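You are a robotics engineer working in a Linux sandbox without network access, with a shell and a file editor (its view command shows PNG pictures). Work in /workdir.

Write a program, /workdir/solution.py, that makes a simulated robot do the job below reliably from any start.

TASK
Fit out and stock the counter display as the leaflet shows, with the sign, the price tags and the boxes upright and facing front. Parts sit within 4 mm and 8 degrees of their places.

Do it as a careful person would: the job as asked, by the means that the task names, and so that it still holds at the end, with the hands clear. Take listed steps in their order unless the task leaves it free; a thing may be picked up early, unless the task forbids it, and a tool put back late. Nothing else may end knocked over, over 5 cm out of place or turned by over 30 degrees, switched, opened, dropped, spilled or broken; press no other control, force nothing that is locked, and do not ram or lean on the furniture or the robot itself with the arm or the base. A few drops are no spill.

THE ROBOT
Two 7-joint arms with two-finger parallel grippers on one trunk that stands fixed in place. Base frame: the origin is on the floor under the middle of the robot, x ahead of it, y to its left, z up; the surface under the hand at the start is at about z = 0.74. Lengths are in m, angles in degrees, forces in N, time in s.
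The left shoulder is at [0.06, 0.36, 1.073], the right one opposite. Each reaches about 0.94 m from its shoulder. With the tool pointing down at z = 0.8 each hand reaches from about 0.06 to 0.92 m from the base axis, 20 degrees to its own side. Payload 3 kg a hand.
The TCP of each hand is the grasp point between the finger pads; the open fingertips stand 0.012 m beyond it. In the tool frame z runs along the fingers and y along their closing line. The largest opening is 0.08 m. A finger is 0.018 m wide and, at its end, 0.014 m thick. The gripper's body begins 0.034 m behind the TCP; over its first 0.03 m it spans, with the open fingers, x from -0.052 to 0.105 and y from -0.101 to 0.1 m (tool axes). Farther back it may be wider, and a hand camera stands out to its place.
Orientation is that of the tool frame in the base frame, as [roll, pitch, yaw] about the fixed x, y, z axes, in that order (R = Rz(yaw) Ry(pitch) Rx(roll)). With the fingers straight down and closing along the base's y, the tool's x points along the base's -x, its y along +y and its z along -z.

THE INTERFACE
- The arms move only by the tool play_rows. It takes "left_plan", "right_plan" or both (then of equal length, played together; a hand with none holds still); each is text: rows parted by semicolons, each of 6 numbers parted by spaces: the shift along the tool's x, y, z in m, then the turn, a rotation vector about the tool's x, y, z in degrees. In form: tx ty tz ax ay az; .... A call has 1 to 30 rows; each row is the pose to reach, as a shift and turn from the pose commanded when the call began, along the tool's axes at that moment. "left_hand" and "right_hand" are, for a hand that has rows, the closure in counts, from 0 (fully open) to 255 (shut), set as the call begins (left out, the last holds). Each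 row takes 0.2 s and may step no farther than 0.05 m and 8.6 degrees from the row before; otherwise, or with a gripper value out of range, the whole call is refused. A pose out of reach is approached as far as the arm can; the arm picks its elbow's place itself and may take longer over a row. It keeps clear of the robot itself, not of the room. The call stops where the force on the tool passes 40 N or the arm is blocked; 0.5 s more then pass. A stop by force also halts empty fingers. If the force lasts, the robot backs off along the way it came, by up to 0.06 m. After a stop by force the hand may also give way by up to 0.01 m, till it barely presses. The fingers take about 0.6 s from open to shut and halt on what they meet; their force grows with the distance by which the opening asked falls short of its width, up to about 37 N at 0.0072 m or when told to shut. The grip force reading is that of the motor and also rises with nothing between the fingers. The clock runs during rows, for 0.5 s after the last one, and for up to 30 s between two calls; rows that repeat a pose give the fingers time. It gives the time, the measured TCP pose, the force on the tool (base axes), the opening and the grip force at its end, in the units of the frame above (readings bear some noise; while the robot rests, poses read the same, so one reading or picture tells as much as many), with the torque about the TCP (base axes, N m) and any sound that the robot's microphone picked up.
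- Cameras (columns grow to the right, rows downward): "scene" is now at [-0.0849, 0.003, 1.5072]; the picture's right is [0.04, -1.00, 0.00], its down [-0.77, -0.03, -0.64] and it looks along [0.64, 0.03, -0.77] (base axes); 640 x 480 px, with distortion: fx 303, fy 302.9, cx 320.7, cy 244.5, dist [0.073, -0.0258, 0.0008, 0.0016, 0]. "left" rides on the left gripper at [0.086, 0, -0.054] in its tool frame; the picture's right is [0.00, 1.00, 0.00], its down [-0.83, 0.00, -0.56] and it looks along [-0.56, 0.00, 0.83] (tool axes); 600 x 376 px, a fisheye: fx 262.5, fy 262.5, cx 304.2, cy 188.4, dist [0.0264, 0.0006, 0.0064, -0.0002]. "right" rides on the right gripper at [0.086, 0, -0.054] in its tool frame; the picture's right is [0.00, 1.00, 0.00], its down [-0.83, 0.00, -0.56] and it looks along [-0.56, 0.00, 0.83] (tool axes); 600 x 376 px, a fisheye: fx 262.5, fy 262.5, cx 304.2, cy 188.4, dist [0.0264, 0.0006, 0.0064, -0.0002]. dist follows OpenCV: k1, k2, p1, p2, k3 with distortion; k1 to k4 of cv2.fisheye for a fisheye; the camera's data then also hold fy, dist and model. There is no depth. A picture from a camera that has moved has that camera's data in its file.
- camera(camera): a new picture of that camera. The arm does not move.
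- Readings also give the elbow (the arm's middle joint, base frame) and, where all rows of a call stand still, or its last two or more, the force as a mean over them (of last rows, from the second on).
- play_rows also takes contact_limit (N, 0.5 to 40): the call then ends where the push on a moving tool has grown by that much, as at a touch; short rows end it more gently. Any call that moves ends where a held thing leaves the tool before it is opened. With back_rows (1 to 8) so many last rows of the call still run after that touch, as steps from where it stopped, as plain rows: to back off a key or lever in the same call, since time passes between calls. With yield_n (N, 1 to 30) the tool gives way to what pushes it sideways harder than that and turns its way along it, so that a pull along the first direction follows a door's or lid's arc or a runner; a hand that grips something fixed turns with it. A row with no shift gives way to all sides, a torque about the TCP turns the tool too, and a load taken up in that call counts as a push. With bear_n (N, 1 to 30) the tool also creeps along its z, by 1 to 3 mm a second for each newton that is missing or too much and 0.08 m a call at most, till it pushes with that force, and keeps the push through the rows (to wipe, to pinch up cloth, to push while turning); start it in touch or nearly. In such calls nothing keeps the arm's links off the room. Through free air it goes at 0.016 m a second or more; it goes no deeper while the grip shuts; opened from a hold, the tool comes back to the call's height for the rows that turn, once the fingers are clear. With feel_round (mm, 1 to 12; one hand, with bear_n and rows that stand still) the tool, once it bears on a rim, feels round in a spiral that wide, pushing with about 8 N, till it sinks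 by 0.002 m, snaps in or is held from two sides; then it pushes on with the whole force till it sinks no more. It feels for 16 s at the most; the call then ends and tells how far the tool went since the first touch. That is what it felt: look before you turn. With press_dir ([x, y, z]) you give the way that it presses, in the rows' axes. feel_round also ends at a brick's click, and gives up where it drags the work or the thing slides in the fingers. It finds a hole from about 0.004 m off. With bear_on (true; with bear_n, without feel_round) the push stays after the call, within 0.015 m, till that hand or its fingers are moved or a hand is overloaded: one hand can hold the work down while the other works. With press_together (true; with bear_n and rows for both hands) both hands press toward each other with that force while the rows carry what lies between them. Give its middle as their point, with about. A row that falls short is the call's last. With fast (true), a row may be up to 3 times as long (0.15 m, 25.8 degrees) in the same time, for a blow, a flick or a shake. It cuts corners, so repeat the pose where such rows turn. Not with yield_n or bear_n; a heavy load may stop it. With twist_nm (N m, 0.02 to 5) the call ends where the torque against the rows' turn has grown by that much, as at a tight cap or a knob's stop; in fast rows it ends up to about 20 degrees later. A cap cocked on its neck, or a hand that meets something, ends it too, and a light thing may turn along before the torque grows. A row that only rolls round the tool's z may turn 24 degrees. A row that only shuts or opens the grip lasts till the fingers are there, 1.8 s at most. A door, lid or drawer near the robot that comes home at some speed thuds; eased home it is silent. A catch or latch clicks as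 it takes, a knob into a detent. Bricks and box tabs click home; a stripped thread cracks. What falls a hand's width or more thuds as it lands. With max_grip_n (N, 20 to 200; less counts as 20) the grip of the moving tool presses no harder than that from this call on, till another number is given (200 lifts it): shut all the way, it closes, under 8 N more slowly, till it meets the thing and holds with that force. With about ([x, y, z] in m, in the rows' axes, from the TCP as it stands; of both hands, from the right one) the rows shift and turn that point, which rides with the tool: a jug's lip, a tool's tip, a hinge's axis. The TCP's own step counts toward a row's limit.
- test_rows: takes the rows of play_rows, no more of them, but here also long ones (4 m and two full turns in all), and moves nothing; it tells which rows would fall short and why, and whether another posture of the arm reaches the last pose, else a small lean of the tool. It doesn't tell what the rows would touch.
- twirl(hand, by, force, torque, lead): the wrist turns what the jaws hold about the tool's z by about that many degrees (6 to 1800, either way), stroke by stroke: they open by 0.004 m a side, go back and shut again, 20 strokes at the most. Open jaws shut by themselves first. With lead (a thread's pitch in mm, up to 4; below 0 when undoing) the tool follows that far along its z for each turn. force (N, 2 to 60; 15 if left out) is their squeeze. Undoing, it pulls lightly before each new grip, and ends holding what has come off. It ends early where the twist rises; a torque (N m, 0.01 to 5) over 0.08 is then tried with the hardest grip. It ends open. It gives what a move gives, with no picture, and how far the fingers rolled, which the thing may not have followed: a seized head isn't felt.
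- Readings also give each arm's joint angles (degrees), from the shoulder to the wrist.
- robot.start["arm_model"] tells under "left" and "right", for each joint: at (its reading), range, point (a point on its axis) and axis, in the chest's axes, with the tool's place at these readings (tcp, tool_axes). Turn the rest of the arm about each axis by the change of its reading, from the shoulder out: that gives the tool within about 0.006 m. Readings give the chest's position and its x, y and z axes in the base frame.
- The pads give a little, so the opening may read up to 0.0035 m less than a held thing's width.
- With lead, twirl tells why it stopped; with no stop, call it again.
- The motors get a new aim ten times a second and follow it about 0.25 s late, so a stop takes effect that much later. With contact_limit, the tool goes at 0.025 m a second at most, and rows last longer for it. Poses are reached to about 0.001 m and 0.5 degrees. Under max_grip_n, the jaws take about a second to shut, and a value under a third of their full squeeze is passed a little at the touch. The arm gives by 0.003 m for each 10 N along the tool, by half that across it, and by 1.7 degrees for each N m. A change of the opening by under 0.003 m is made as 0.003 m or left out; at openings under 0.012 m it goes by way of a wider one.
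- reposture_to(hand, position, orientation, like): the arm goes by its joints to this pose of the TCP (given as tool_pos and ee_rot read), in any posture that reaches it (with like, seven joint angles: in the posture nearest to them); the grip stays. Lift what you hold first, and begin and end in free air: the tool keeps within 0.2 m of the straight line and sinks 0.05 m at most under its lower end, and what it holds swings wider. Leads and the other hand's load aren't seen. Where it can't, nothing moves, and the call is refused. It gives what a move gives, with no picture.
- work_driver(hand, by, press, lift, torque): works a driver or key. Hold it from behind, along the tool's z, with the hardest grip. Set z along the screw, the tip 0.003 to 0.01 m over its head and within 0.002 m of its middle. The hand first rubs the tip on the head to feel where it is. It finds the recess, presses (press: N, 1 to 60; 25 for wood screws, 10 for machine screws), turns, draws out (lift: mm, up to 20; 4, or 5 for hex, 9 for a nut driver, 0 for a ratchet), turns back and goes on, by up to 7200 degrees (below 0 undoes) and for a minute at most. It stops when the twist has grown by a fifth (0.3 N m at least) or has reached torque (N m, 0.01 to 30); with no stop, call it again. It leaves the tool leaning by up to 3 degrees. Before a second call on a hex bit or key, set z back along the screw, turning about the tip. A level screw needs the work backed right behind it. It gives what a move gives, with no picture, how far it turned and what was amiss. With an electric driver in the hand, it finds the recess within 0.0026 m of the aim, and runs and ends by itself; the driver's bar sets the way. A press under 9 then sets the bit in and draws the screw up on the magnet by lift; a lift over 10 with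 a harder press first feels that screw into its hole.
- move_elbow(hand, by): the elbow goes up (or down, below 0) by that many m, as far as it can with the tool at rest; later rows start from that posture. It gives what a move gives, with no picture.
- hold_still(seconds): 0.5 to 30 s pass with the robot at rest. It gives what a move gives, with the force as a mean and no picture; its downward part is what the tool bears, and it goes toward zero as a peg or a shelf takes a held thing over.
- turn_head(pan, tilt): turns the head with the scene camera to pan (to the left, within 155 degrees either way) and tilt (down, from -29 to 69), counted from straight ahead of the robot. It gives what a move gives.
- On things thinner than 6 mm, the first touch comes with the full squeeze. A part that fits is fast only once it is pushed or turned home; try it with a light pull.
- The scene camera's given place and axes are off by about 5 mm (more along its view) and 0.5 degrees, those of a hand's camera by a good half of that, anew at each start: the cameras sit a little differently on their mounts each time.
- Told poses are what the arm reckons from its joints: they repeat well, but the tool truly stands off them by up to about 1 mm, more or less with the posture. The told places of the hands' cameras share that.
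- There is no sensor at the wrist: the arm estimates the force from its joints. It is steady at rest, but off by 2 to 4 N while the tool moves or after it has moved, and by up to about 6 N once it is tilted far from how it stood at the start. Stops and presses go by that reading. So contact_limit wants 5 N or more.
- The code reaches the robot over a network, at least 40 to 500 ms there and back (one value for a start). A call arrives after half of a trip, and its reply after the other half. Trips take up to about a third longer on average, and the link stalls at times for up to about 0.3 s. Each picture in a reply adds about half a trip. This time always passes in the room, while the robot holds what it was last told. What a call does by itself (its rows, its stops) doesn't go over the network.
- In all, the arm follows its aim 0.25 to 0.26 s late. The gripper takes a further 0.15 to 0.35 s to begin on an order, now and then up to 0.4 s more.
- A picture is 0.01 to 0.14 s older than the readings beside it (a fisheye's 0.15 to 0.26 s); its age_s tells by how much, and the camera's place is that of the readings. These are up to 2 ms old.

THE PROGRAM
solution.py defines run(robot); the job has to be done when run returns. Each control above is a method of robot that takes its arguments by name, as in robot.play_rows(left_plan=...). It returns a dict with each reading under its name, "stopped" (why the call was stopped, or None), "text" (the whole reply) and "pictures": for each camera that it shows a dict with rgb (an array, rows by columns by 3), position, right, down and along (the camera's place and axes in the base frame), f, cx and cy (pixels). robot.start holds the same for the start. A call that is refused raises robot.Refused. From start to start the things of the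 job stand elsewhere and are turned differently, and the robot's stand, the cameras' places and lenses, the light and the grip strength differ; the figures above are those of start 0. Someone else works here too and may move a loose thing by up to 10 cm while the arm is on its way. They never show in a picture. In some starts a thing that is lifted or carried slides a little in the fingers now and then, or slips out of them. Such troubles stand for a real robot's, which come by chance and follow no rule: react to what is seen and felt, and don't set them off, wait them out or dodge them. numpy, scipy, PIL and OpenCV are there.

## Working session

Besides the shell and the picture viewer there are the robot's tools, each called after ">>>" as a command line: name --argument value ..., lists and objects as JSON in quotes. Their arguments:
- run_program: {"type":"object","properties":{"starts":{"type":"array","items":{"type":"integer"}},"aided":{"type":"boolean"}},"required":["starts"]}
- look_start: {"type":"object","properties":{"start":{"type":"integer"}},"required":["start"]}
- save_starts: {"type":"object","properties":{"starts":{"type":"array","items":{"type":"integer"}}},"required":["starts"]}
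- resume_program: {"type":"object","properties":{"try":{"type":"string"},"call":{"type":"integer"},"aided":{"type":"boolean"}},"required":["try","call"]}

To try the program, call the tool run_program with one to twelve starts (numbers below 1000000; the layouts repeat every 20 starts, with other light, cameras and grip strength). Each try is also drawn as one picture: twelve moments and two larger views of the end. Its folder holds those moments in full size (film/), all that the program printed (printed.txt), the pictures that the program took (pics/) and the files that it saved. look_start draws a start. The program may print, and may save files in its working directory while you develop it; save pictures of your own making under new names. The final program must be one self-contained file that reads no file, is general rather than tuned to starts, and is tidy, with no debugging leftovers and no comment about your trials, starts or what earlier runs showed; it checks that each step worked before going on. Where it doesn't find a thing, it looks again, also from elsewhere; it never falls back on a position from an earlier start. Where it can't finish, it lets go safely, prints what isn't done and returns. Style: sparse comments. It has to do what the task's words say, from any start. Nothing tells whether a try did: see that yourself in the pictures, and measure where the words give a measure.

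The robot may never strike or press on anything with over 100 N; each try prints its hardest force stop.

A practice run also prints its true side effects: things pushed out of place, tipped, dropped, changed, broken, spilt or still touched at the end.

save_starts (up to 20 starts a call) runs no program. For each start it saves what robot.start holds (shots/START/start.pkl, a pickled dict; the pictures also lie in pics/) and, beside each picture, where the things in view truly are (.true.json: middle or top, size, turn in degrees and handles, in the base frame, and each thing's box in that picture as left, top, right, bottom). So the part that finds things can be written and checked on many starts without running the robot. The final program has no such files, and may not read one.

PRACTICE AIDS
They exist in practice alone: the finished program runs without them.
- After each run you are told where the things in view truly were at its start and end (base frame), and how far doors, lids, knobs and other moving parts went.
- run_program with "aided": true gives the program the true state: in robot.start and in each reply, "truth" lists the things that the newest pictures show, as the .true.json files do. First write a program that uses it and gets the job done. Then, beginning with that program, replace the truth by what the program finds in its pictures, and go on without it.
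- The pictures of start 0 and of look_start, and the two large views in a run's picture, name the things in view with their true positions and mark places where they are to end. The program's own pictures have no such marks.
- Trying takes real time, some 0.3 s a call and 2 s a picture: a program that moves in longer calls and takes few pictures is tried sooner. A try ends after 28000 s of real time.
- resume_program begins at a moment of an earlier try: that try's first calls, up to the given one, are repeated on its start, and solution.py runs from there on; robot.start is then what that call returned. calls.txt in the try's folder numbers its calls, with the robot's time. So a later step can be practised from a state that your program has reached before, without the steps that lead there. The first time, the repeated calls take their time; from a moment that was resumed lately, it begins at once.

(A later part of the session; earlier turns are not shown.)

```bash
cd /workdir; cat src/p2_vision.py
```

```text
# ---------------------------------------------------------------- pictures

def ramp(x, zero, one):
    return np.clip((x - zero) / (one - zero), 0, 1)


def white_point(rgb):
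    """The colour of the bright grey surfaces in a picture."""
    px = rgb[::3, ::3].reshape(-1, 3).astype(float)
    px = px[(px.max(1) > 60) & (px.max(1) < 245)]
    tint = np.ones(3)
    for limit in (0.35, 0.2, 0.12):
        q = px / tint
        grey = px[1 - q.min(1) / q.max(1) < limit]
        if len(grey) < 50:
            return np.full(3, 170.0)
        grey = grey[grey.sum(1) >= np.median(grey.sum(1))]
        tint = np.median(grey / grey.mean(1, keepdims=True), 0)
    return tint * np.percentile(grey.mean(1), 70)


# Hue from and to in degrees, and the saturations at which the colour begins and is sure.
HUES = {'red': (-15, 20, 0.25, 0.42), 'orange': (27, 41.5, 0.72, 0.85), 'yellow': (41, 60, 0.3, 0.45),
        'green': (72, 165, 0.22, 0.38), 'blue': (200, 245, 0.25, 0.42), 'wood': (22, 40, 0.18, 0.32)}


class View:
    """A picture with its camera."""

    def __init__(self, picture, mount=np.eye(4), white=None, hand=None, tool=None, opening=None):
        self.hand, self.tool, self.opening = hand, tool, opening
        u, _, v = np.linalg.svd(np.array([picture['right'], picture['down'], picture['along']], float).T)
        self.told = frame(picture['position'], u @ v)
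        self.pose = self.told @ mount
        self.focal = np.array([picture['f'], picture.get('fy', picture['f'])])
        self.centre = np.array([picture['cx'], picture['cy']])
        self.dist = np.array(picture['dist'], float)
        self.fisheye = picture['model'] == 'fisheye'
        self.white = white_point(picture['rgb']) if white is None else white
        self.rgb = cv2.GaussianBlur((picture['rgb'] / self.white).astype(np.float32), (0, 0), 0.6)
        self.hsv = cv2.cvtColor(self.rgb, cv2.COLOR_RGB2HSV)
        self.colours = {}
        self.usable = np.zeros(self.rgb.shape[:2], np.uint8)
        self.usable[3:-3, 3:-3] = 1
        if self.fisheye:
            rows, cols = np.indices(self.usable.shape)
            self.usable[np.hypot(cols - self.centre[0], rows - self.centre[1]) > 1.06 * self.focal[0]] = 0
        self.in_frame = self.usable.copy()
        if hand:
            self.cover(placed(self.tool, fingers(opening) + PALM))

    @property
    def eye(self):
        return self.pose[:3, 3]

    def project(self, P):
        q = (P - self.eye) @ self.pose[:3, :3]
        k = self.dist
        if self.fisheye:
            r = np.hypot(q[..., 0], q[..., 1]) + 1e-12
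            t = np.arctan2(r, q[..., 2])
            xy = q[..., :2] * (t * np.polyval([*k[::-1], 1], np.minimum(t * t, 2.5)) / r)[..., None]
        else:
            x, y = np.moveaxis(q[..., :2] / np.maximum(q[..., 2:], 1e-3), -1, 0)
            r2 = np.minimum(x * x + y * y, 2.5)
            grow = np.polyval([k[4], k[1], k[0], 1], r2)
            xy = np.stack([x * grow + 2 * k[2] * x * y + k[3] * (r2 + 2 * x * x),
                           y * grow + 2 * k[3] * x * y + k[2] * (r2 + 2 * y * y)], -1)
        return xy * self.focal + self.centre

    def cover(self, solids, margin=2.5 * MM):
        """Marks the pixels that these solids fill as unusable."""
        corners = np.array(list(product((-1, 0, 1), repeat=3)))
        for s in solids:
            size = s.half + margin
            pieces = int(size.max() / 0.008) + 1
            along = np.eye(3)[size.argmax()] * size / pieces
            for k in range(1 - pieces, pieces, 2):
                uv = self.project(apply(s.pose, corners * (size - along * (pieces - 1)) + k * along))
                cv2.fillConvexPoly(self.usable, cv2.convexHull(uv.clip(-2000, 2000).round().astype(np.int32)), 0)

    def sample(self, image, uv):
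        return map_coordinates(image, [uv[..., 1], uv[..., 0]], order=1)

    def shows(self, P, solids=(), mask=None):
        mask = np.float32(self.usable if mask is None else mask)
        return (self.sample(mask, self.project(P)) > 0.99) & ~hidden(P, self.eye, solids)

    def colour(self, name):
        """How surely each pixel has this colour, from 0 to 1."""
        if name not in self.colours:
            self.colours[name] = self.classify(name)
        return self.colours[name]

    def classify(self, name):
        hue, sat, value = np.moveaxis(self.hsv, -1, 0)
        if name == 'dark':
            return ramp(value / (cv2.morphologyEx(value, cv2.MORPH_CLOSE, np.ones((21, 21))) + 0.02), 0.75, 0.5)
        if name in ('white', 'silver'):
            return np.maximum(ramp(sat, 0.27, 0.15) * ramp(value, 0.25, 0.4), self.colour('blue'))
        first, last, faint, strong = HUES[name]
        hue = (hue + 60) % 360 - 60
        found = ramp(hue, first - 2, first + 2) * ramp(hue, last + 2, last - 2) * ramp(sat, faint, strong)
        if name == 'wood':
            found = found * ramp(sat, 0.88, 0.78)
        return found * ramp(value, 0.08, 0.16)


def hidden(P, eye, solids):
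    """Which of the points lie behind one of the solids."""
    out = np.zeros(len(P), bool)
    for s in solids:
        back = inv(s.pose)
        p, half = apply(back, P), s.half - 0.4 * MM
        d = apply(back, eye) - p + 1e-12
        a, b = (-half - p) / d, (half - p) / d
        enter, leave = np.minimum(a, b).max(1).clip(0, 1), np.maximum(a, b).min(1).clip(0, 1)
        hit = enter < leave
        if s.round:
            t = np.clip(-(p * d)[:, 1:].sum(1) / (d * d)[:, 1:].sum(1), enter, leave)
            hit &= norm((p + t[:, None] * d)[:, 1:], axis=1) < half[1]
        out |= hit
    return out


# ---------------------------------------------------------------- fitting models to edges

def outline(solid, eye, creases=False):
    """Points on a solid's visible edges, with their tangents and outward normals."""
    e, half, axes = apply(inv(solid.pose), eye), solid.half, np.eye(3)
    step = max(norm(np.maximum(abs(e) - half, 0)) / 70, 0.7 * MM)
    parts = []

    def line(middle, axis, normal):
        n = max(int(2 * half[axis] / step), 2)
        along = np.linspace(-1, 1, n) * max(half[axis] - 0.6 * step, 0.2 * half[axis])
        parts.append([middle + np.outer(along, axes[axis]), np.tile(axes[axis], (n, 1)), np.tile(normal, (n, 1))])

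    def radial(angle):
        return np.stack([0 * angle, np.cos(angle), np.sin(angle)], -1)

    if solid.round:
        facing, span = np.arctan2(e[2], e[1]), np.arccos(min(half[1] / norm(e[1:]), 1))
        for s in (-1, 1):
            line(half[1] * radial(facing + s * span), 0, radial(facing + s * span))
            angle = np.arange(-np.pi, np.pi, step / half[1])
            near = abs(angle) < span
            keep = near if s * e[0] < half[0] else ~near | creases
            out = radial(facing + angle[keep])
            parts.append([s * half * axes[0] + half[1] * out, np.cross(axes[0], out), out + s * axes[0]])
    else:
        for a, sb, sc in product(range(3), (-1, 1), (-1, 1)):
            b, c = (a + 1) % 3, (a + 2) % 3
            faces = int(sb * e[b] > half[b]) + int(sc * e[c] > half[c])
            if faces == 1 or (faces == 2 and creases):
                normal = sb * axes[b] + sc * axes[c]
                line(normal * half, a, normal)
    if not parts:
        return np.zeros((3, 0, 3))
    P, tangent, normal = (np.concatenate(x) for x in zip(*parts))
    return apply(solid.pose, P), tangent @ solid.pose[:3, :3].T, normal @ solid.pose[:3, :3].T


# Model points; the pixels they move outward per metre; the pixels to the edge found; its weight.
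Edges = namedtuple('Edges', 'P slope miss weight')


def find_edges(view, solids, blockers, reach, style, creases=False, mask=None):
    """Seeks the solids' outline within reach pixels. The style is 'dark', 'light' or the solids' colour."""
    P, tangent, normal = (np.concatenate(x) for x in zip(*[outline(s, view.eye, creases) for s in solids]))
    uv = view.project(P)
    jac = np.stack([(view.project(P + 1e-5 * a) - uv) / 1e-5 for a in np.eye(3)], -1)
    along = np.einsum('nij,nj->ni', jac, tangent)
    across = unit(along)[:, ::-1] * [1, -1]
    slope = np.einsum('ni,nij->nj', across, jac)
    side = np.where((slope * normal).sum(1, keepdims=True) < 0, -1, 1)
    keep = view.shows(P, blockers, mask) & (norm(along, axis=1) > 0.3 * norm(slope, axis=1))
    P, uv, across, slope = P[keep], uv[keep], (across * side)[keep], (slope * side)[keep]
    if not len(P):
        return Edges(P, slope, np.zeros(0), np.zeros(0))

    s = np.arange(-reach - 1.5, reach + 1.51, 0.25)
    probes = uv[:, None] + s[:, None] * across[:, None]
    r, g, b = (gaussian_filter1d(view.sample(view.rgb[..., c], probes), 2, order=1) * 4 for c in range(3))
    light, trust = (r + g + b) / 3, np.ones(r.shape)
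    if style in ('dark', 'light'):
        strength = light if style == 'dark' else abs(light)
    else:
        strength = np.sqrt((r - g) ** 2 + ((r + g) / 2 - b) ** 2 + (0.6 * light) ** 2)
        trust = ramp(gaussian_filter1d(view.sample(view.colour(style), probes), 5, order=1) * 4, 0.08, 0.02)
    left, mid, right = strength[:, 4:-6], strength[:, 5:-5], strength[:, 6:-4]
    peaks = np.where((mid >= left) & (mid > right), mid * trust[:, 5:-5], 0)
    best = np.arange(len(P)), (peaks * np.exp(-0.5 * (s[5:-5] / reach) ** 2)).argmax(1)
    bend = np.minimum(left[best] - 2 * mid[best] + right[best], -1e-9)
    miss = s[5:-5][best[1]] + 0.25 * np.clip(0.5 * (left[best] - right[best]) / bend, -1, 1)
    return Edges(P, slope, miss, ramp(peaks[best], 0.015, 0.06))


def leverage(edges, T):
    """How the edge points move in the picture with a small shift and turn of frame T."""
    return np.c_[edges.slope @ T[:3, :3], np.cross(edges.P - T[:3, 3], edges.slope) @ T[:3, :3]]


def robust_step(J, miss, weight, sigma, drift, scale):
    """A Gauss-Newton step that heeds the prior, from which the values have drifted so far."""
    step = np.zeros(len(sigma))
    for width in (3 * scale, 1.5 * scale, scale, scale):
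        w = weight / (1 + ((miss - J @ step) / width) ** 2) ** 2 / 1.5 ** 2
        H = J.T @ (J * w[:, None]) + np.diag(sigma ** -2.0)
        step = np.linalg.solve(H, J.T @ (w * miss) - drift / sigma ** 2)
    return step, np.sqrt(np.diag(inv(H)))


def spread(x, y, z, roll, pitch, yaw):
    return np.maximum([x * MM, y * MM, z * MM, roll * DEG, pitch * DEG, yaw * DEG], 1e-6)


# The pose; the share of the visible outline that met an edge; how many points did; the standard errors.
Fit = namedtuple('Fit', 'pose support count error')


def fit_pose(edges_at, start, sigma, reaches):
    pose, sigma, fringe = start, np.r_[sigma, 0.4], 0.0
    for reach in reaches:
        edges = edges_at(pose, reach)
        J = np.c_[leverage(edges, pose), np.ones(len(edges.P))]
        drift = np.r_[offset(start, pose), 0]
        step, error = robust_step(J, edges.miss, edges.weight, sigma, drift, reach / 2.5)
        pose, fringe = pose @ nudge(step), step[6]
    met = (abs(edges.miss - J @ step) < 1.0) & (edges.weight > 0.3)
    return Fit(pose, met.sum() / max(len(met), 1), met.sum(), error[:6])


def join(edge_sets):
    return Edges(*(np.concatenate(x) for x in zip(*edge_sets)))


def fit_thing(views, thing, blockers, sigma, reaches=(4, 3, 2, 2), creases=False):
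    def edges_at(pose, reach):
        solid = thing.solid._replace(pose=pose)
        return join([find_edges(v, [solid], blockers, reach, thing.kind.colour, creases) for v in views])
    return fit_pose(edges_at, thing.pose, sigma, reaches)


def display_edges(view, pose, blockers, reach):
    blockers = placed(pose, DISPLAY) + blockers
    return join([find_edges(view, placed(pose, HOLDERS + BASE), blockers, reach, 'dark'),
                 find_edges(view, placed(pose, TIERS + WALLS), blockers, reach, 'light')])


def fit_display(view, pose, blockers, sigma, reaches=(3, 2, 1.5)):
    return fit_pose(lambda T, reach: display_edges(view, T, blockers, reach), pose, sigma, reaches)


def calibrate(views, pose, blockers):
    """Fits the display's pose and the hand cameras' mounts to the display's and the finger pads' edges."""
    sigma = np.r_[spread(30, 30, 1, 0, 0, 5), np.tile(spread(2.5, 2.5, 4, 0.3, 0.3, 0.3), 2),
                  np.full(3 * len(views), 0.5 * MM), 0.4]
    x = np.zeros(len(sigma))
    for reach in (10, 7, 5, 3, 2, 1.5, 1.5):
        rows, found = [], []
        for n, view in enumerate(views):
            m, own = 6 + 6 * HANDS.index(view.hand), 18 + 3 * n
            view.pose = frame(x[own:own + 3]) @ view.told @ nudge(x[m:m + 6])
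            seen = display_edges(view, pose @ nudge(x), blockers, reach)
            tips = placed(frame(x[own:own + 3]) @ view.tool, pads(view.opening))
            tips = find_edges(view, tips, [], 1.5 * reach, 'dark', mask=view.in_frame)
            edges, k = join([seen, tips._replace(weight=tips.weight * (reach < 6))]), len(seen.P)
            J = np.zeros((len(edges.P), len(x)))
            J[:, m:m + 6], J[:, -1] = -leverage(edges, view.pose), 1
            J[:k, :6], J[:k, own:own + 3] = leverage(seen, pose @ nudge(x)), -seen.slope
            rows.append(J)
            found.append(edges)
        J, edges = np.concatenate(rows), join(found)
        step, error = robust_step(J, edges.miss, edges.weight, sigma, x, reach / 2.5)
        x[:-1] += step[:-1]
    met = (abs(edges.miss - J @ step) < 1.0) & (edges.weight > 0.3)
    mounts = {hand: nudge(x[6 + 6 * i:]) for i, hand in enumerate(HANDS)}
    return Fit(pose @ nudge(x), met.mean(), met.sum(), error[:6]), mounts


# ---------------------------------------------------------------- searching by colour

def sweep(view, probes, centre, extent, cell, yaws):
    """Scores level poses about centre by probes of (image, points that should be lit in it); best first."""
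    n = int(extent / cell)
    pad = int(max(norm(points[:, :2], axis=1).max() for _, points in probes) / cell) + 1
    ticks = np.arange(-n - pad, n + pad + 1) * cell
    x, y = np.meshgrid(centre[0] + ticks, centre[1] + ticks, indexing='ij')
    score, pixels = np.ones((len(yaws), 2 * n + 1, 2 * n + 1), np.float32), {}
    for image, points in probes:
        image, layers = np.float32(np.where(view.usable, image, 0.3)), {}
        for z in set(points[:, 2]):
            if z not in pixels:
                pixels[z] = view.project(np.dstack([x, y, np.full(x.shape, centre[2] + z)])).astype(np.float32)
            layers[z] = cv2.remap(image, pixels[z], None, cv2.INTER_LINEAR, borderValue=0.3)
        for plane, yaw in zip(score, yaws):
            cells = np.round(apply(turn('z', yaw), points)[:, :2] / cell).astype(int) + pad
            total = np.zeros_like(plane)
            for (i, j), z in zip(cells, points[:, 2]):
                total += layers[z][i:i + 2 * n + 1, j:j + 2 * n + 1]
            plane *= total / len(points)
    score = np.array([cv2.GaussianBlur(plane, (0, 0), 0.7) for plane in score])
    best, which, found = score.max(0), score.argmax(0), []
    x, y = x[pad:-pad, pad:-pad], y[pad:-pad, pad:-pad]
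    length = norm(probes[0][1][:, :2], axis=1).max()
    while len(found) < 8 and best.max() > 0.15:
        p = np.unravel_index(best.argmax(), best.shape)
        pose = shift(x[p], y[p], centre[2]) @ turn('z', yaws[which[p]])
        found.append((best[p], pose))
        local = abs(np.dstack([x - x[p], y - y[p]]) @ pose[:2, :2])
        best[(local[..., 0] < 1.7 * length) & (local[..., 1] < 0.035)] = 0
    return found


def grid(xs, ys, zs):
    return np.array(list(product(xs, ys, zs)), float) * MM


def both(values):
    return [s * v for v in values for s in (-1, 1)]


def spot_display(view, near=None):
    """Likely poses of the display, from its dark holders on light tiers."""
    dark = view.colour('dark')
    bars = [apply(s.pose, np.outer(np.linspace(-0.8, 0.8, 7), s.half * (s.half == s.half.max())) + s.half * [0, 0, 0.6])
            for s in HOLDERS]
    floors = [grid(both([25, 70, 120, 170, 205]), [y - 45, y - 25, y + 25, y + 45], [z]) for y, z in (LOWER, UPPER)]
    probes = [(dark, np.concatenate(bars).round(4)), (view.colour('white') * (1 - dark), np.concatenate(floors))]
    if near is None:
        return sweep(view, probes, (0.65, 0, TABLE), 0.45, 4 * MM, np.arange(0, 360, 3))
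    return sweep(view, probes, near[:3, 3], 0.05, 2 * MM, heading(near) + np.arange(-6, 6.1, 1))


def colour_probes(view, kind, gap):
    """What a thing of this kind should look like, gap mm inside and outside its outline."""
    a, b, c = np.array(kind.half) / MM
    own, along = view.colour(kind.colour), np.linspace(gap - a, a - gap, 9)
    if kind.form == 'plate':
        face = grid(along, [0], [c - 1.5 * gap, c / 2, 0])
        around = np.r_[grid(both([a + gap]), [0], [0, c / 2, c - gap]), grid(along[1::2], [0], [c + 3 * gap])]
        if kind in (SIGN, DIVIDER):
            return [(own, face), (1 - own, around)]
        wood = np.maximum(view.colour('wood'), view.colour('orange'))
        rim = np.r_[grid(along, [0], [c]), grid(both([a - 1.5]), [0], [0, c / 2])]
        board = grid(along[::2], both([16]), [-c])
        return [(cv2.dilate(own, np.ones((2, 2))), rim), (1 - wood, face), (wood, around[:6]), (np.maximum(wood, 0.4), np.r_[around[6:], board])]
    if kind.form == 'box':
        around = np.r_[grid(along[::2], both([b + 12]), [c]), grid(both([a + 2 * gap]), [-12, 0, 12], [c])]
        return [(own, grid(along, [gap - b, 0, b - gap], [c])), (1 - 0.7 * own, around)]
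    inside = grid(both([15, 45, 75, a - gap] if kind == SILVER else [60, 75, a - gap]), [gap + 2 - b, 0, b - gap - 2], [8])
    around = np.r_[grid(along[::2], both([b + gap + 3]), [0]), grid(both([a + 2 * gap]), [-10, 0, 10], [18])]
    return [(own, inside), (1 - own, around)]


def footing(kind):
    """Height of a thing's middle in the rack or on a tray."""
    return TABLE + kind.half[2] + (10 * MM if kind.form == 'plate' else 3.8 * MM)


def spot(view, kind, centre, extent, cell):
    """Likely poses of things of this kind that stand at the height of centre, best first."""
    return sweep(view, colour_probes(view, kind, 1.5 * cell / MM), centre, extent, cell, np.arange(0, 180, 3))


def holder(thing):
    """The slotted holder round a standing plate's foot."""
    a, _, c = np.array(thing.kind.half) / MM
    return placed(thing.pose, [block(-a - 5, a + 5, -5.7, 5.7, -c - 1, (30 if thing.kind == SIGN else 15) - c)])


def spot_leaflet(view):
    """The leaflet on its stand: a leaning printed sheet, brighter than what lies behind it."""
    value = view.hsv[..., 2]
    busy = ramp(cv2.blur(abs(value - cv2.blur(value, (3, 3))), (5, 5)), 0.006, 0.016)
    paper = ramp(cv2.dilate(value, np.ones((3, 3))), 0.75, 0.95) * view.colour('white')
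    sheet = grid(np.linspace(-190, 190, 9), [0], np.linspace(-120, 120, 7))
    rim, around = (np.r_[grid(np.linspace(-200, 200, 9), [0], [149 + k]), grid(both([210 + k]), [0], [0, 60, 120])]
                   for k in (-10, 22))
    probes = [(image, apply(LEAFLET.pose, P).round(3)) for image, P in ((busy, sheet), (paper, rim), (1 - busy, around))]
    return sweep(view, probes, (0.85, 0, TABLE), 0.8, 6 * MM, np.arange(-135, -44, 3))
```

```bash
cd /workdir; cat src/p3_plan.py
```

```text
# ---------------------------------------------------------------- reach and clearance

RULED_OUT = 40


class Chain:
    """One arm's kinematics, with the elbow kept up."""

    def __init__(self, start, hand):
        model = start['arm_model'][hand]
        chest = frame(start['chest position'], np.array(start['chest axes']).T)
        self.points = apply(chest, model['point'])
        self.axes = unit(np.array(model['axis']) @ chest[:3, :3].T)
        self.home = chest @ frame(model['tcp'], np.array(model['tool_axes']).T)
        self.zero = np.array(model['at']) * DEG
        self.low, self.high = (np.array(model['range']) + [6, -6]).T * DEG
        self.low[3] = 36 * DEG
        self.low[2] = self.high[2] = 0

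    def forward(self, q):
        T, points, axes = np.tile(np.eye(4), (len(q), 1, 1)), [], []
        for point, axis, angle in zip(self.points, self.axes, (q - self.zero).T):
            points.append(T[:, :3, :3] @ point + T[:, :3, 3])
            axes.append(T[:, :3, :3] @ axis)
            joint = np.tile(np.eye(4), (len(q), 1, 1))
            joint[:, :3, :3] = Rotation.from_rotvec(np.outer(angle, axis)).as_matrix()
            joint[:, :3, 3] = point - joint[:, :3, :3] @ point
            T = T @ joint
        return T @ self.home, np.stack(points, 1), np.stack(axes, 1)

    def bearings(self, T):
        """The direction from the shoulder to the wrist, and the tool's twist from it."""
        wrist = T[:, :3, 3] - 0.207 * T[:, :3, 2] - self.points[0]
        bearing, M = np.arctan2(wrist[:, 1], wrist[:, 0]), T @ DOWN
        return bearing, np.arctan2(M[:, 1, 0] - M[:, 0, 1], M[:, 0, 0] + M[:, 1, 1]) - bearing

    def solve(self, T):
        """Joint angles that come nearest to each pose, and by how much they miss it."""
        (bearing, twist), (_, twist0) = self.bearings(T), self.bearings(self.home[None])
        q = np.tile(np.array([0, 25, 0, 100, 0, 55, 0]) * DEG, (len(T), 1))
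        q[:, 0] = self.axes[0, 2] * bearing
        middle = (self.low[6] + self.high[6]) / 2
        q[:, 6] = (self.zero[6] + self.axes[6, 2] * (twist - twist0) - middle + np.pi) % (2 * np.pi) - np.pi + middle
        q = q.clip(self.low, self.high)
        for _ in range(16):
            at, points, axes = self.forward(q)
            swing = Rotation.from_matrix(T[:, :3, :3] @ at[:, :3, :3].transpose(0, 2, 1)).as_rotvec()
            error = np.c_[T[:, :3, 3] - at[:, :3, 3], swing]
            J = np.concatenate([np.cross(axes, at[:, None, :3, 3] - points), axes], 2)
            free = np.ones(q.shape)
            for _ in range(2):
                K = J * free[..., None]
                step = np.linalg.solve(K @ K.transpose(0, 2, 1) + 3e-4 * np.eye(7), K @ error[..., None])[..., 0]
                free[((q <= self.low) & (step <= 0)) | ((q >= self.high) & (step >= 0))] = 0
            q = (q + step / np.maximum(abs(step).max(1, keepdims=True) / 0.35, 1)).clip(self.low, self.high)
        return q, norm(error * [1, 1, 1, 0.2, 0.2, 0.2], axis=1)

    def strain(self, T):
        """A cost for postures near the end of the arm's reach or of a joint's travel."""
        q, miss = self.solve(T)
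        room = np.minimum(q - self.low, self.high - q)[:, [1, 4, 5, 6]].min(1) / DEG
        cost = 3 * ramp(q[:, 3] / DEG, 65, 36) ** 2 + 3 * ramp(room, 20, 0) ** 2 + 3 * ramp(abs(q[:, 4]) / DEG, 40, 130)
        return cost + ramp(q[:, 3] / DEG, 150, 168) + (miss > 0.7 * MM) * (RULED_OUT + 300 * miss)


FAN = np.array([[0, np.cos(a), np.sin(a)] for a in np.arange(9, 180, 9) * DEG])


def clearance(poses, solids, obstacles):
    """For each pose, a lower bound of the gap between unrotated solids carried at it and the obstacles."""
    centres, halves = np.array([s.pose[:3, 3] for s in solids]), np.array([s.half for s in solids])
    size = (norm(centres, axis=1) + norm(halves, axis=1)).max()
    gap = np.full(len(poses), 0.1)
    for obstacle in obstacles:
        T = inv(obstacle.pose) @ poses
        R = T[:, :3, :3]
        apart = abs(centres @ R.transpose(0, 2, 1) + T[:, None, :3, 3]) - halves @ abs(R).transpose(0, 2, 1)
        near = (apart - obstacle.half).max(2).min(1) < gap
        near &= norm(np.maximum(abs(T[:, :3, 3]) - obstacle.half, 0), axis=1) < size + gap
        if not near.any():
            continue
        T, R = T[near], R[near]
        own = R.transpose(0, 2, 1)
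        fixed = np.r_[np.eye(3), FAN] if obstacle.round else np.eye(3)
        crossed = unit(np.cross(own[:, :, None], np.eye(3)).reshape(-1, 9, 3))
        n = np.concatenate([np.broadcast_to(fixed, (len(T), *fixed.shape)), own, crossed], 1)
        if obstacle.round:
            width = abs(n[..., 0]) * obstacle.half[0] + norm(n[..., 1:], axis=2) * obstacle.half[1]
        else:
            width = abs(n) @ obstacle.half
        width = width + (norm(n, axis=2) < 0.5)
        m = n @ R
        apart = abs(m @ centres.T + n @ T[:, :3, 3:]) - abs(m) @ halves.T - width[..., None]
        gap[near] = np.minimum(gap[near], apart.max(1).min(1))
    return gap


def raised(T, height):
    return shift(z=height) @ T


# ---------------------------------------------------------------- choosing grasps

# pick and grip: the tool's pose in the thing's frame, taking and setting down; wide and slack: the
# openings for that; release: where the thing is let go, a roll perhaps just over its seat.
Grasp = namedtuple('Grasp', 'cost hand thing pick grip release wide slack')


def grip_poses(along, height, side, lean, roll):
    spin = Rotation.from_euler('x', roll[:, None], degrees=True).as_matrix()
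    T = np.tile(np.eye(4), (len(along), 1, 1))
    T[:, :3, :3] = spin @ Rotation.from_euler('y', lean[:, None], degrees=True).as_matrix()
    T[:, :3, 3] = (spin[:, :, 2] * height[:, None] + np.outer(along, [1, 0, 0])) * MM
    return T @ turn('z', side) @ DOWN


def grasp_bounds(kind):
    """Limits in mm and degrees of: along, height, lean, roll, roll at the pick, drop, miss to the side."""
    a, _, c = np.array(kind.half) / MM
    if kind.form == 'roll':
        return np.array([[13 - a, a - 13], [3, 6], [-45, 45], [-45, 45], [-35, 35], [0, 11], [-9, 9]])
    height = [c - 16, c - 8] if kind.form == 'plate' else [c - 9, c - 3]
    return np.array([[11 - a, a - 11], height, [-60, 60], [0, 0], [0, 0], [0, 0], [0, 0]])


def lift_height(kind):
    """How far a thing must rise to be clear of its holder or cradle."""
    return (42 if kind == SIGN else 27) * MM


def tightness(gap, enough, least):
    """A cost that grows as a gap falls under enough mm, and rules it out under least."""
    gap = gap / MM
    return 4 * np.maximum((enough - gap) / (enough - least), 0) ** 1.5 + RULED_OUT * (gap < least)


def best_opening(tools, openings, obstacles, enough):
    """Of the openings, widest first, the one that leaves the fingers most room, with its cost."""
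    costs = np.array([tightness(clearance(tools, fingers(w), obstacles), enough, -1) + 0.3 * k
                      for k, w in enumerate(openings)])
    return costs.min(0), openings[costs.argmin(0)]


def place_costs(chain, kind, goal, side, X, obstacles):
    along, height, lean, roll, _, drop, miss = X.T
    a, width, c = kind.half[0], 2 * kind.half[1], kind.half[2]
    grips = grip_poses(along, height, side, lean, roll)
    release = np.tile(goal, (len(X), 1, 1))
    release[:, :3, 3] += (np.outer(drop, [0, 0, 1]) + np.outer(miss, goal[:3, 1])) * MM
    tools, bare = release @ grips, grip_poses(along, height, side, lean, 0 * roll)
    end = inv(bare @ CAMERA) @ [a if side else -a, 0, c, 1]
    cost = 2 * (along * MM / a) ** 2 + (lean / 30) ** 2 + abs(lean) / 30 + (roll / 40) ** 2 + abs(roll) / 80
    cost += drop / 8 + abs(miss) / 8 + RULED_OUT * (abs(miss) > drop) + 0.1 * abs(height - grasp_bounds(kind)[1].mean())
    cost += 2.5 * ramp(np.arctan2(-end[:, 1], end[:, 2]) / DEG, 20, 36)
    cost += tightness(clearance(bare, PALM + WRIST, [Thing(kind, np.eye(4)).solid]), 12, 6)
    cost += tightness(clearance(tools, PALM + WRIST, obstacles), 14, 2.5)
    slacks = width + np.array([14, 9] if kind.form == 'plate' else [10, 6, 2.5]) * MM
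    tight, slack = best_opening(tools, slacks, obstacles, 3)
    above = raised(tools, lift_height(kind) + 8 * MM)
    cost += tight + tightness(clearance(above, hand_solids(width), obstacles), 3, 0)
    return cost + np.maximum(chain.strain(tools), chain.strain(above)), grips, release, slack


def pick_costs(chain, thing, side, flip, X, obstacles):
    kind = thing.kind
    picks = turn('z', flip) @ grip_poses(X[:, 0], X[:, 1], side, X[:, 2], X[:, 4])
    tools = thing.pose @ picks
    wides = 2 * kind.half[1] + np.array([26, 16] if kind.form == 'plate' else [26, 16, 10, 6, 3]) * MM
    cost, wide = best_opening(tools, wides, obstacles, 6)
    cost += tightness(clearance(tools, PALM + WRIST, obstacles), 14, 2.5) + abs(X[:, 4]) / 30
    cost += 2 * norm(tools[:, :2, 3] - chain.points[0, :2], axis=1)
    return cost + np.maximum(chain.strain(tools), chain.strain(raised(tools, lift_height(kind) + 8 * MM))), picks, wide


def choose_grasp(chains, things, goal, obstacles):
    """The best way to take one of the things to goal, or None. obstacles(thing) lists all but that thing."""
    kind, rng = things[0].kind, np.random.default_rng(0)
    low, high = grasp_bounds(kind).T
    flips = (0, 180) if kind.form == 'roll' or kind == DIVIDER else (0,)
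    around = obstacles(things[0] if len(things) == 1 else None)
    seeds = []
    for (hand, chain), side in product(chains.items(), (0, 180)):
        near = [t for t in things if norm(t.pose[:3, 3] - chain.points[0]) < 1.05]
        if not near:
            continue
        X = rng.uniform(low, high, (1200 if kind.form == 'roll' else 300, len(low)))
        X[:, 2:] *= rng.choice([0, 1], X[:, 2:].shape, p=[0.35, 0.65])
        X[:, 5] = np.maximum(X[:, 5], abs(X[:, 6]))
        cost = place_costs(chain, kind, goal, side, X, around)[0]
        order = np.argsort(cost)[:40]
        for thing, flip in product(near, flips):
            total = cost[order] + pick_costs(chain, thing, side, flip, X[order], obstacles(thing))[0]
            seeds.append((total.min(), hand, side, thing, flip, X[order[np.argsort(total)[:4]]]))
    best, tried = None, set()
    for first, hand, side, thing, flip, X in sorted(seeds, key=lambda s: s[0]):
        if (hand, side) in tried or (best and first > 1.5 * best.cost + 2 and best.cost < 5):
            continue
        tried.add((hand, side))
        for size in (0.12, 0.08, 0.05, 0.03, 0.015):
            mutants = np.repeat(X, 30, 0)
            mutants = mutants + rng.normal(size=mutants.shape) * (rng.random(mutants.shape) < 0.5) * size * (high - low)
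            X = np.r_[X, mutants.clip(low, high)]
            cost, grips, release, slack = place_costs(chains[hand], kind, goal, side, X, around)
            more, picks, wide = pick_costs(chains[hand], thing, side, flip, X, obstacles(thing))
            order = np.argsort(cost + more)
            X, k = X[order[:4]], order[0]
        if cost[k] + more[k] < (best.cost if best else RULED_OUT):
            best = Grasp(cost[k] + more[k], hand, thing, picks[k], grips[k], release[k], wide[k], slack[k])
    return best
```

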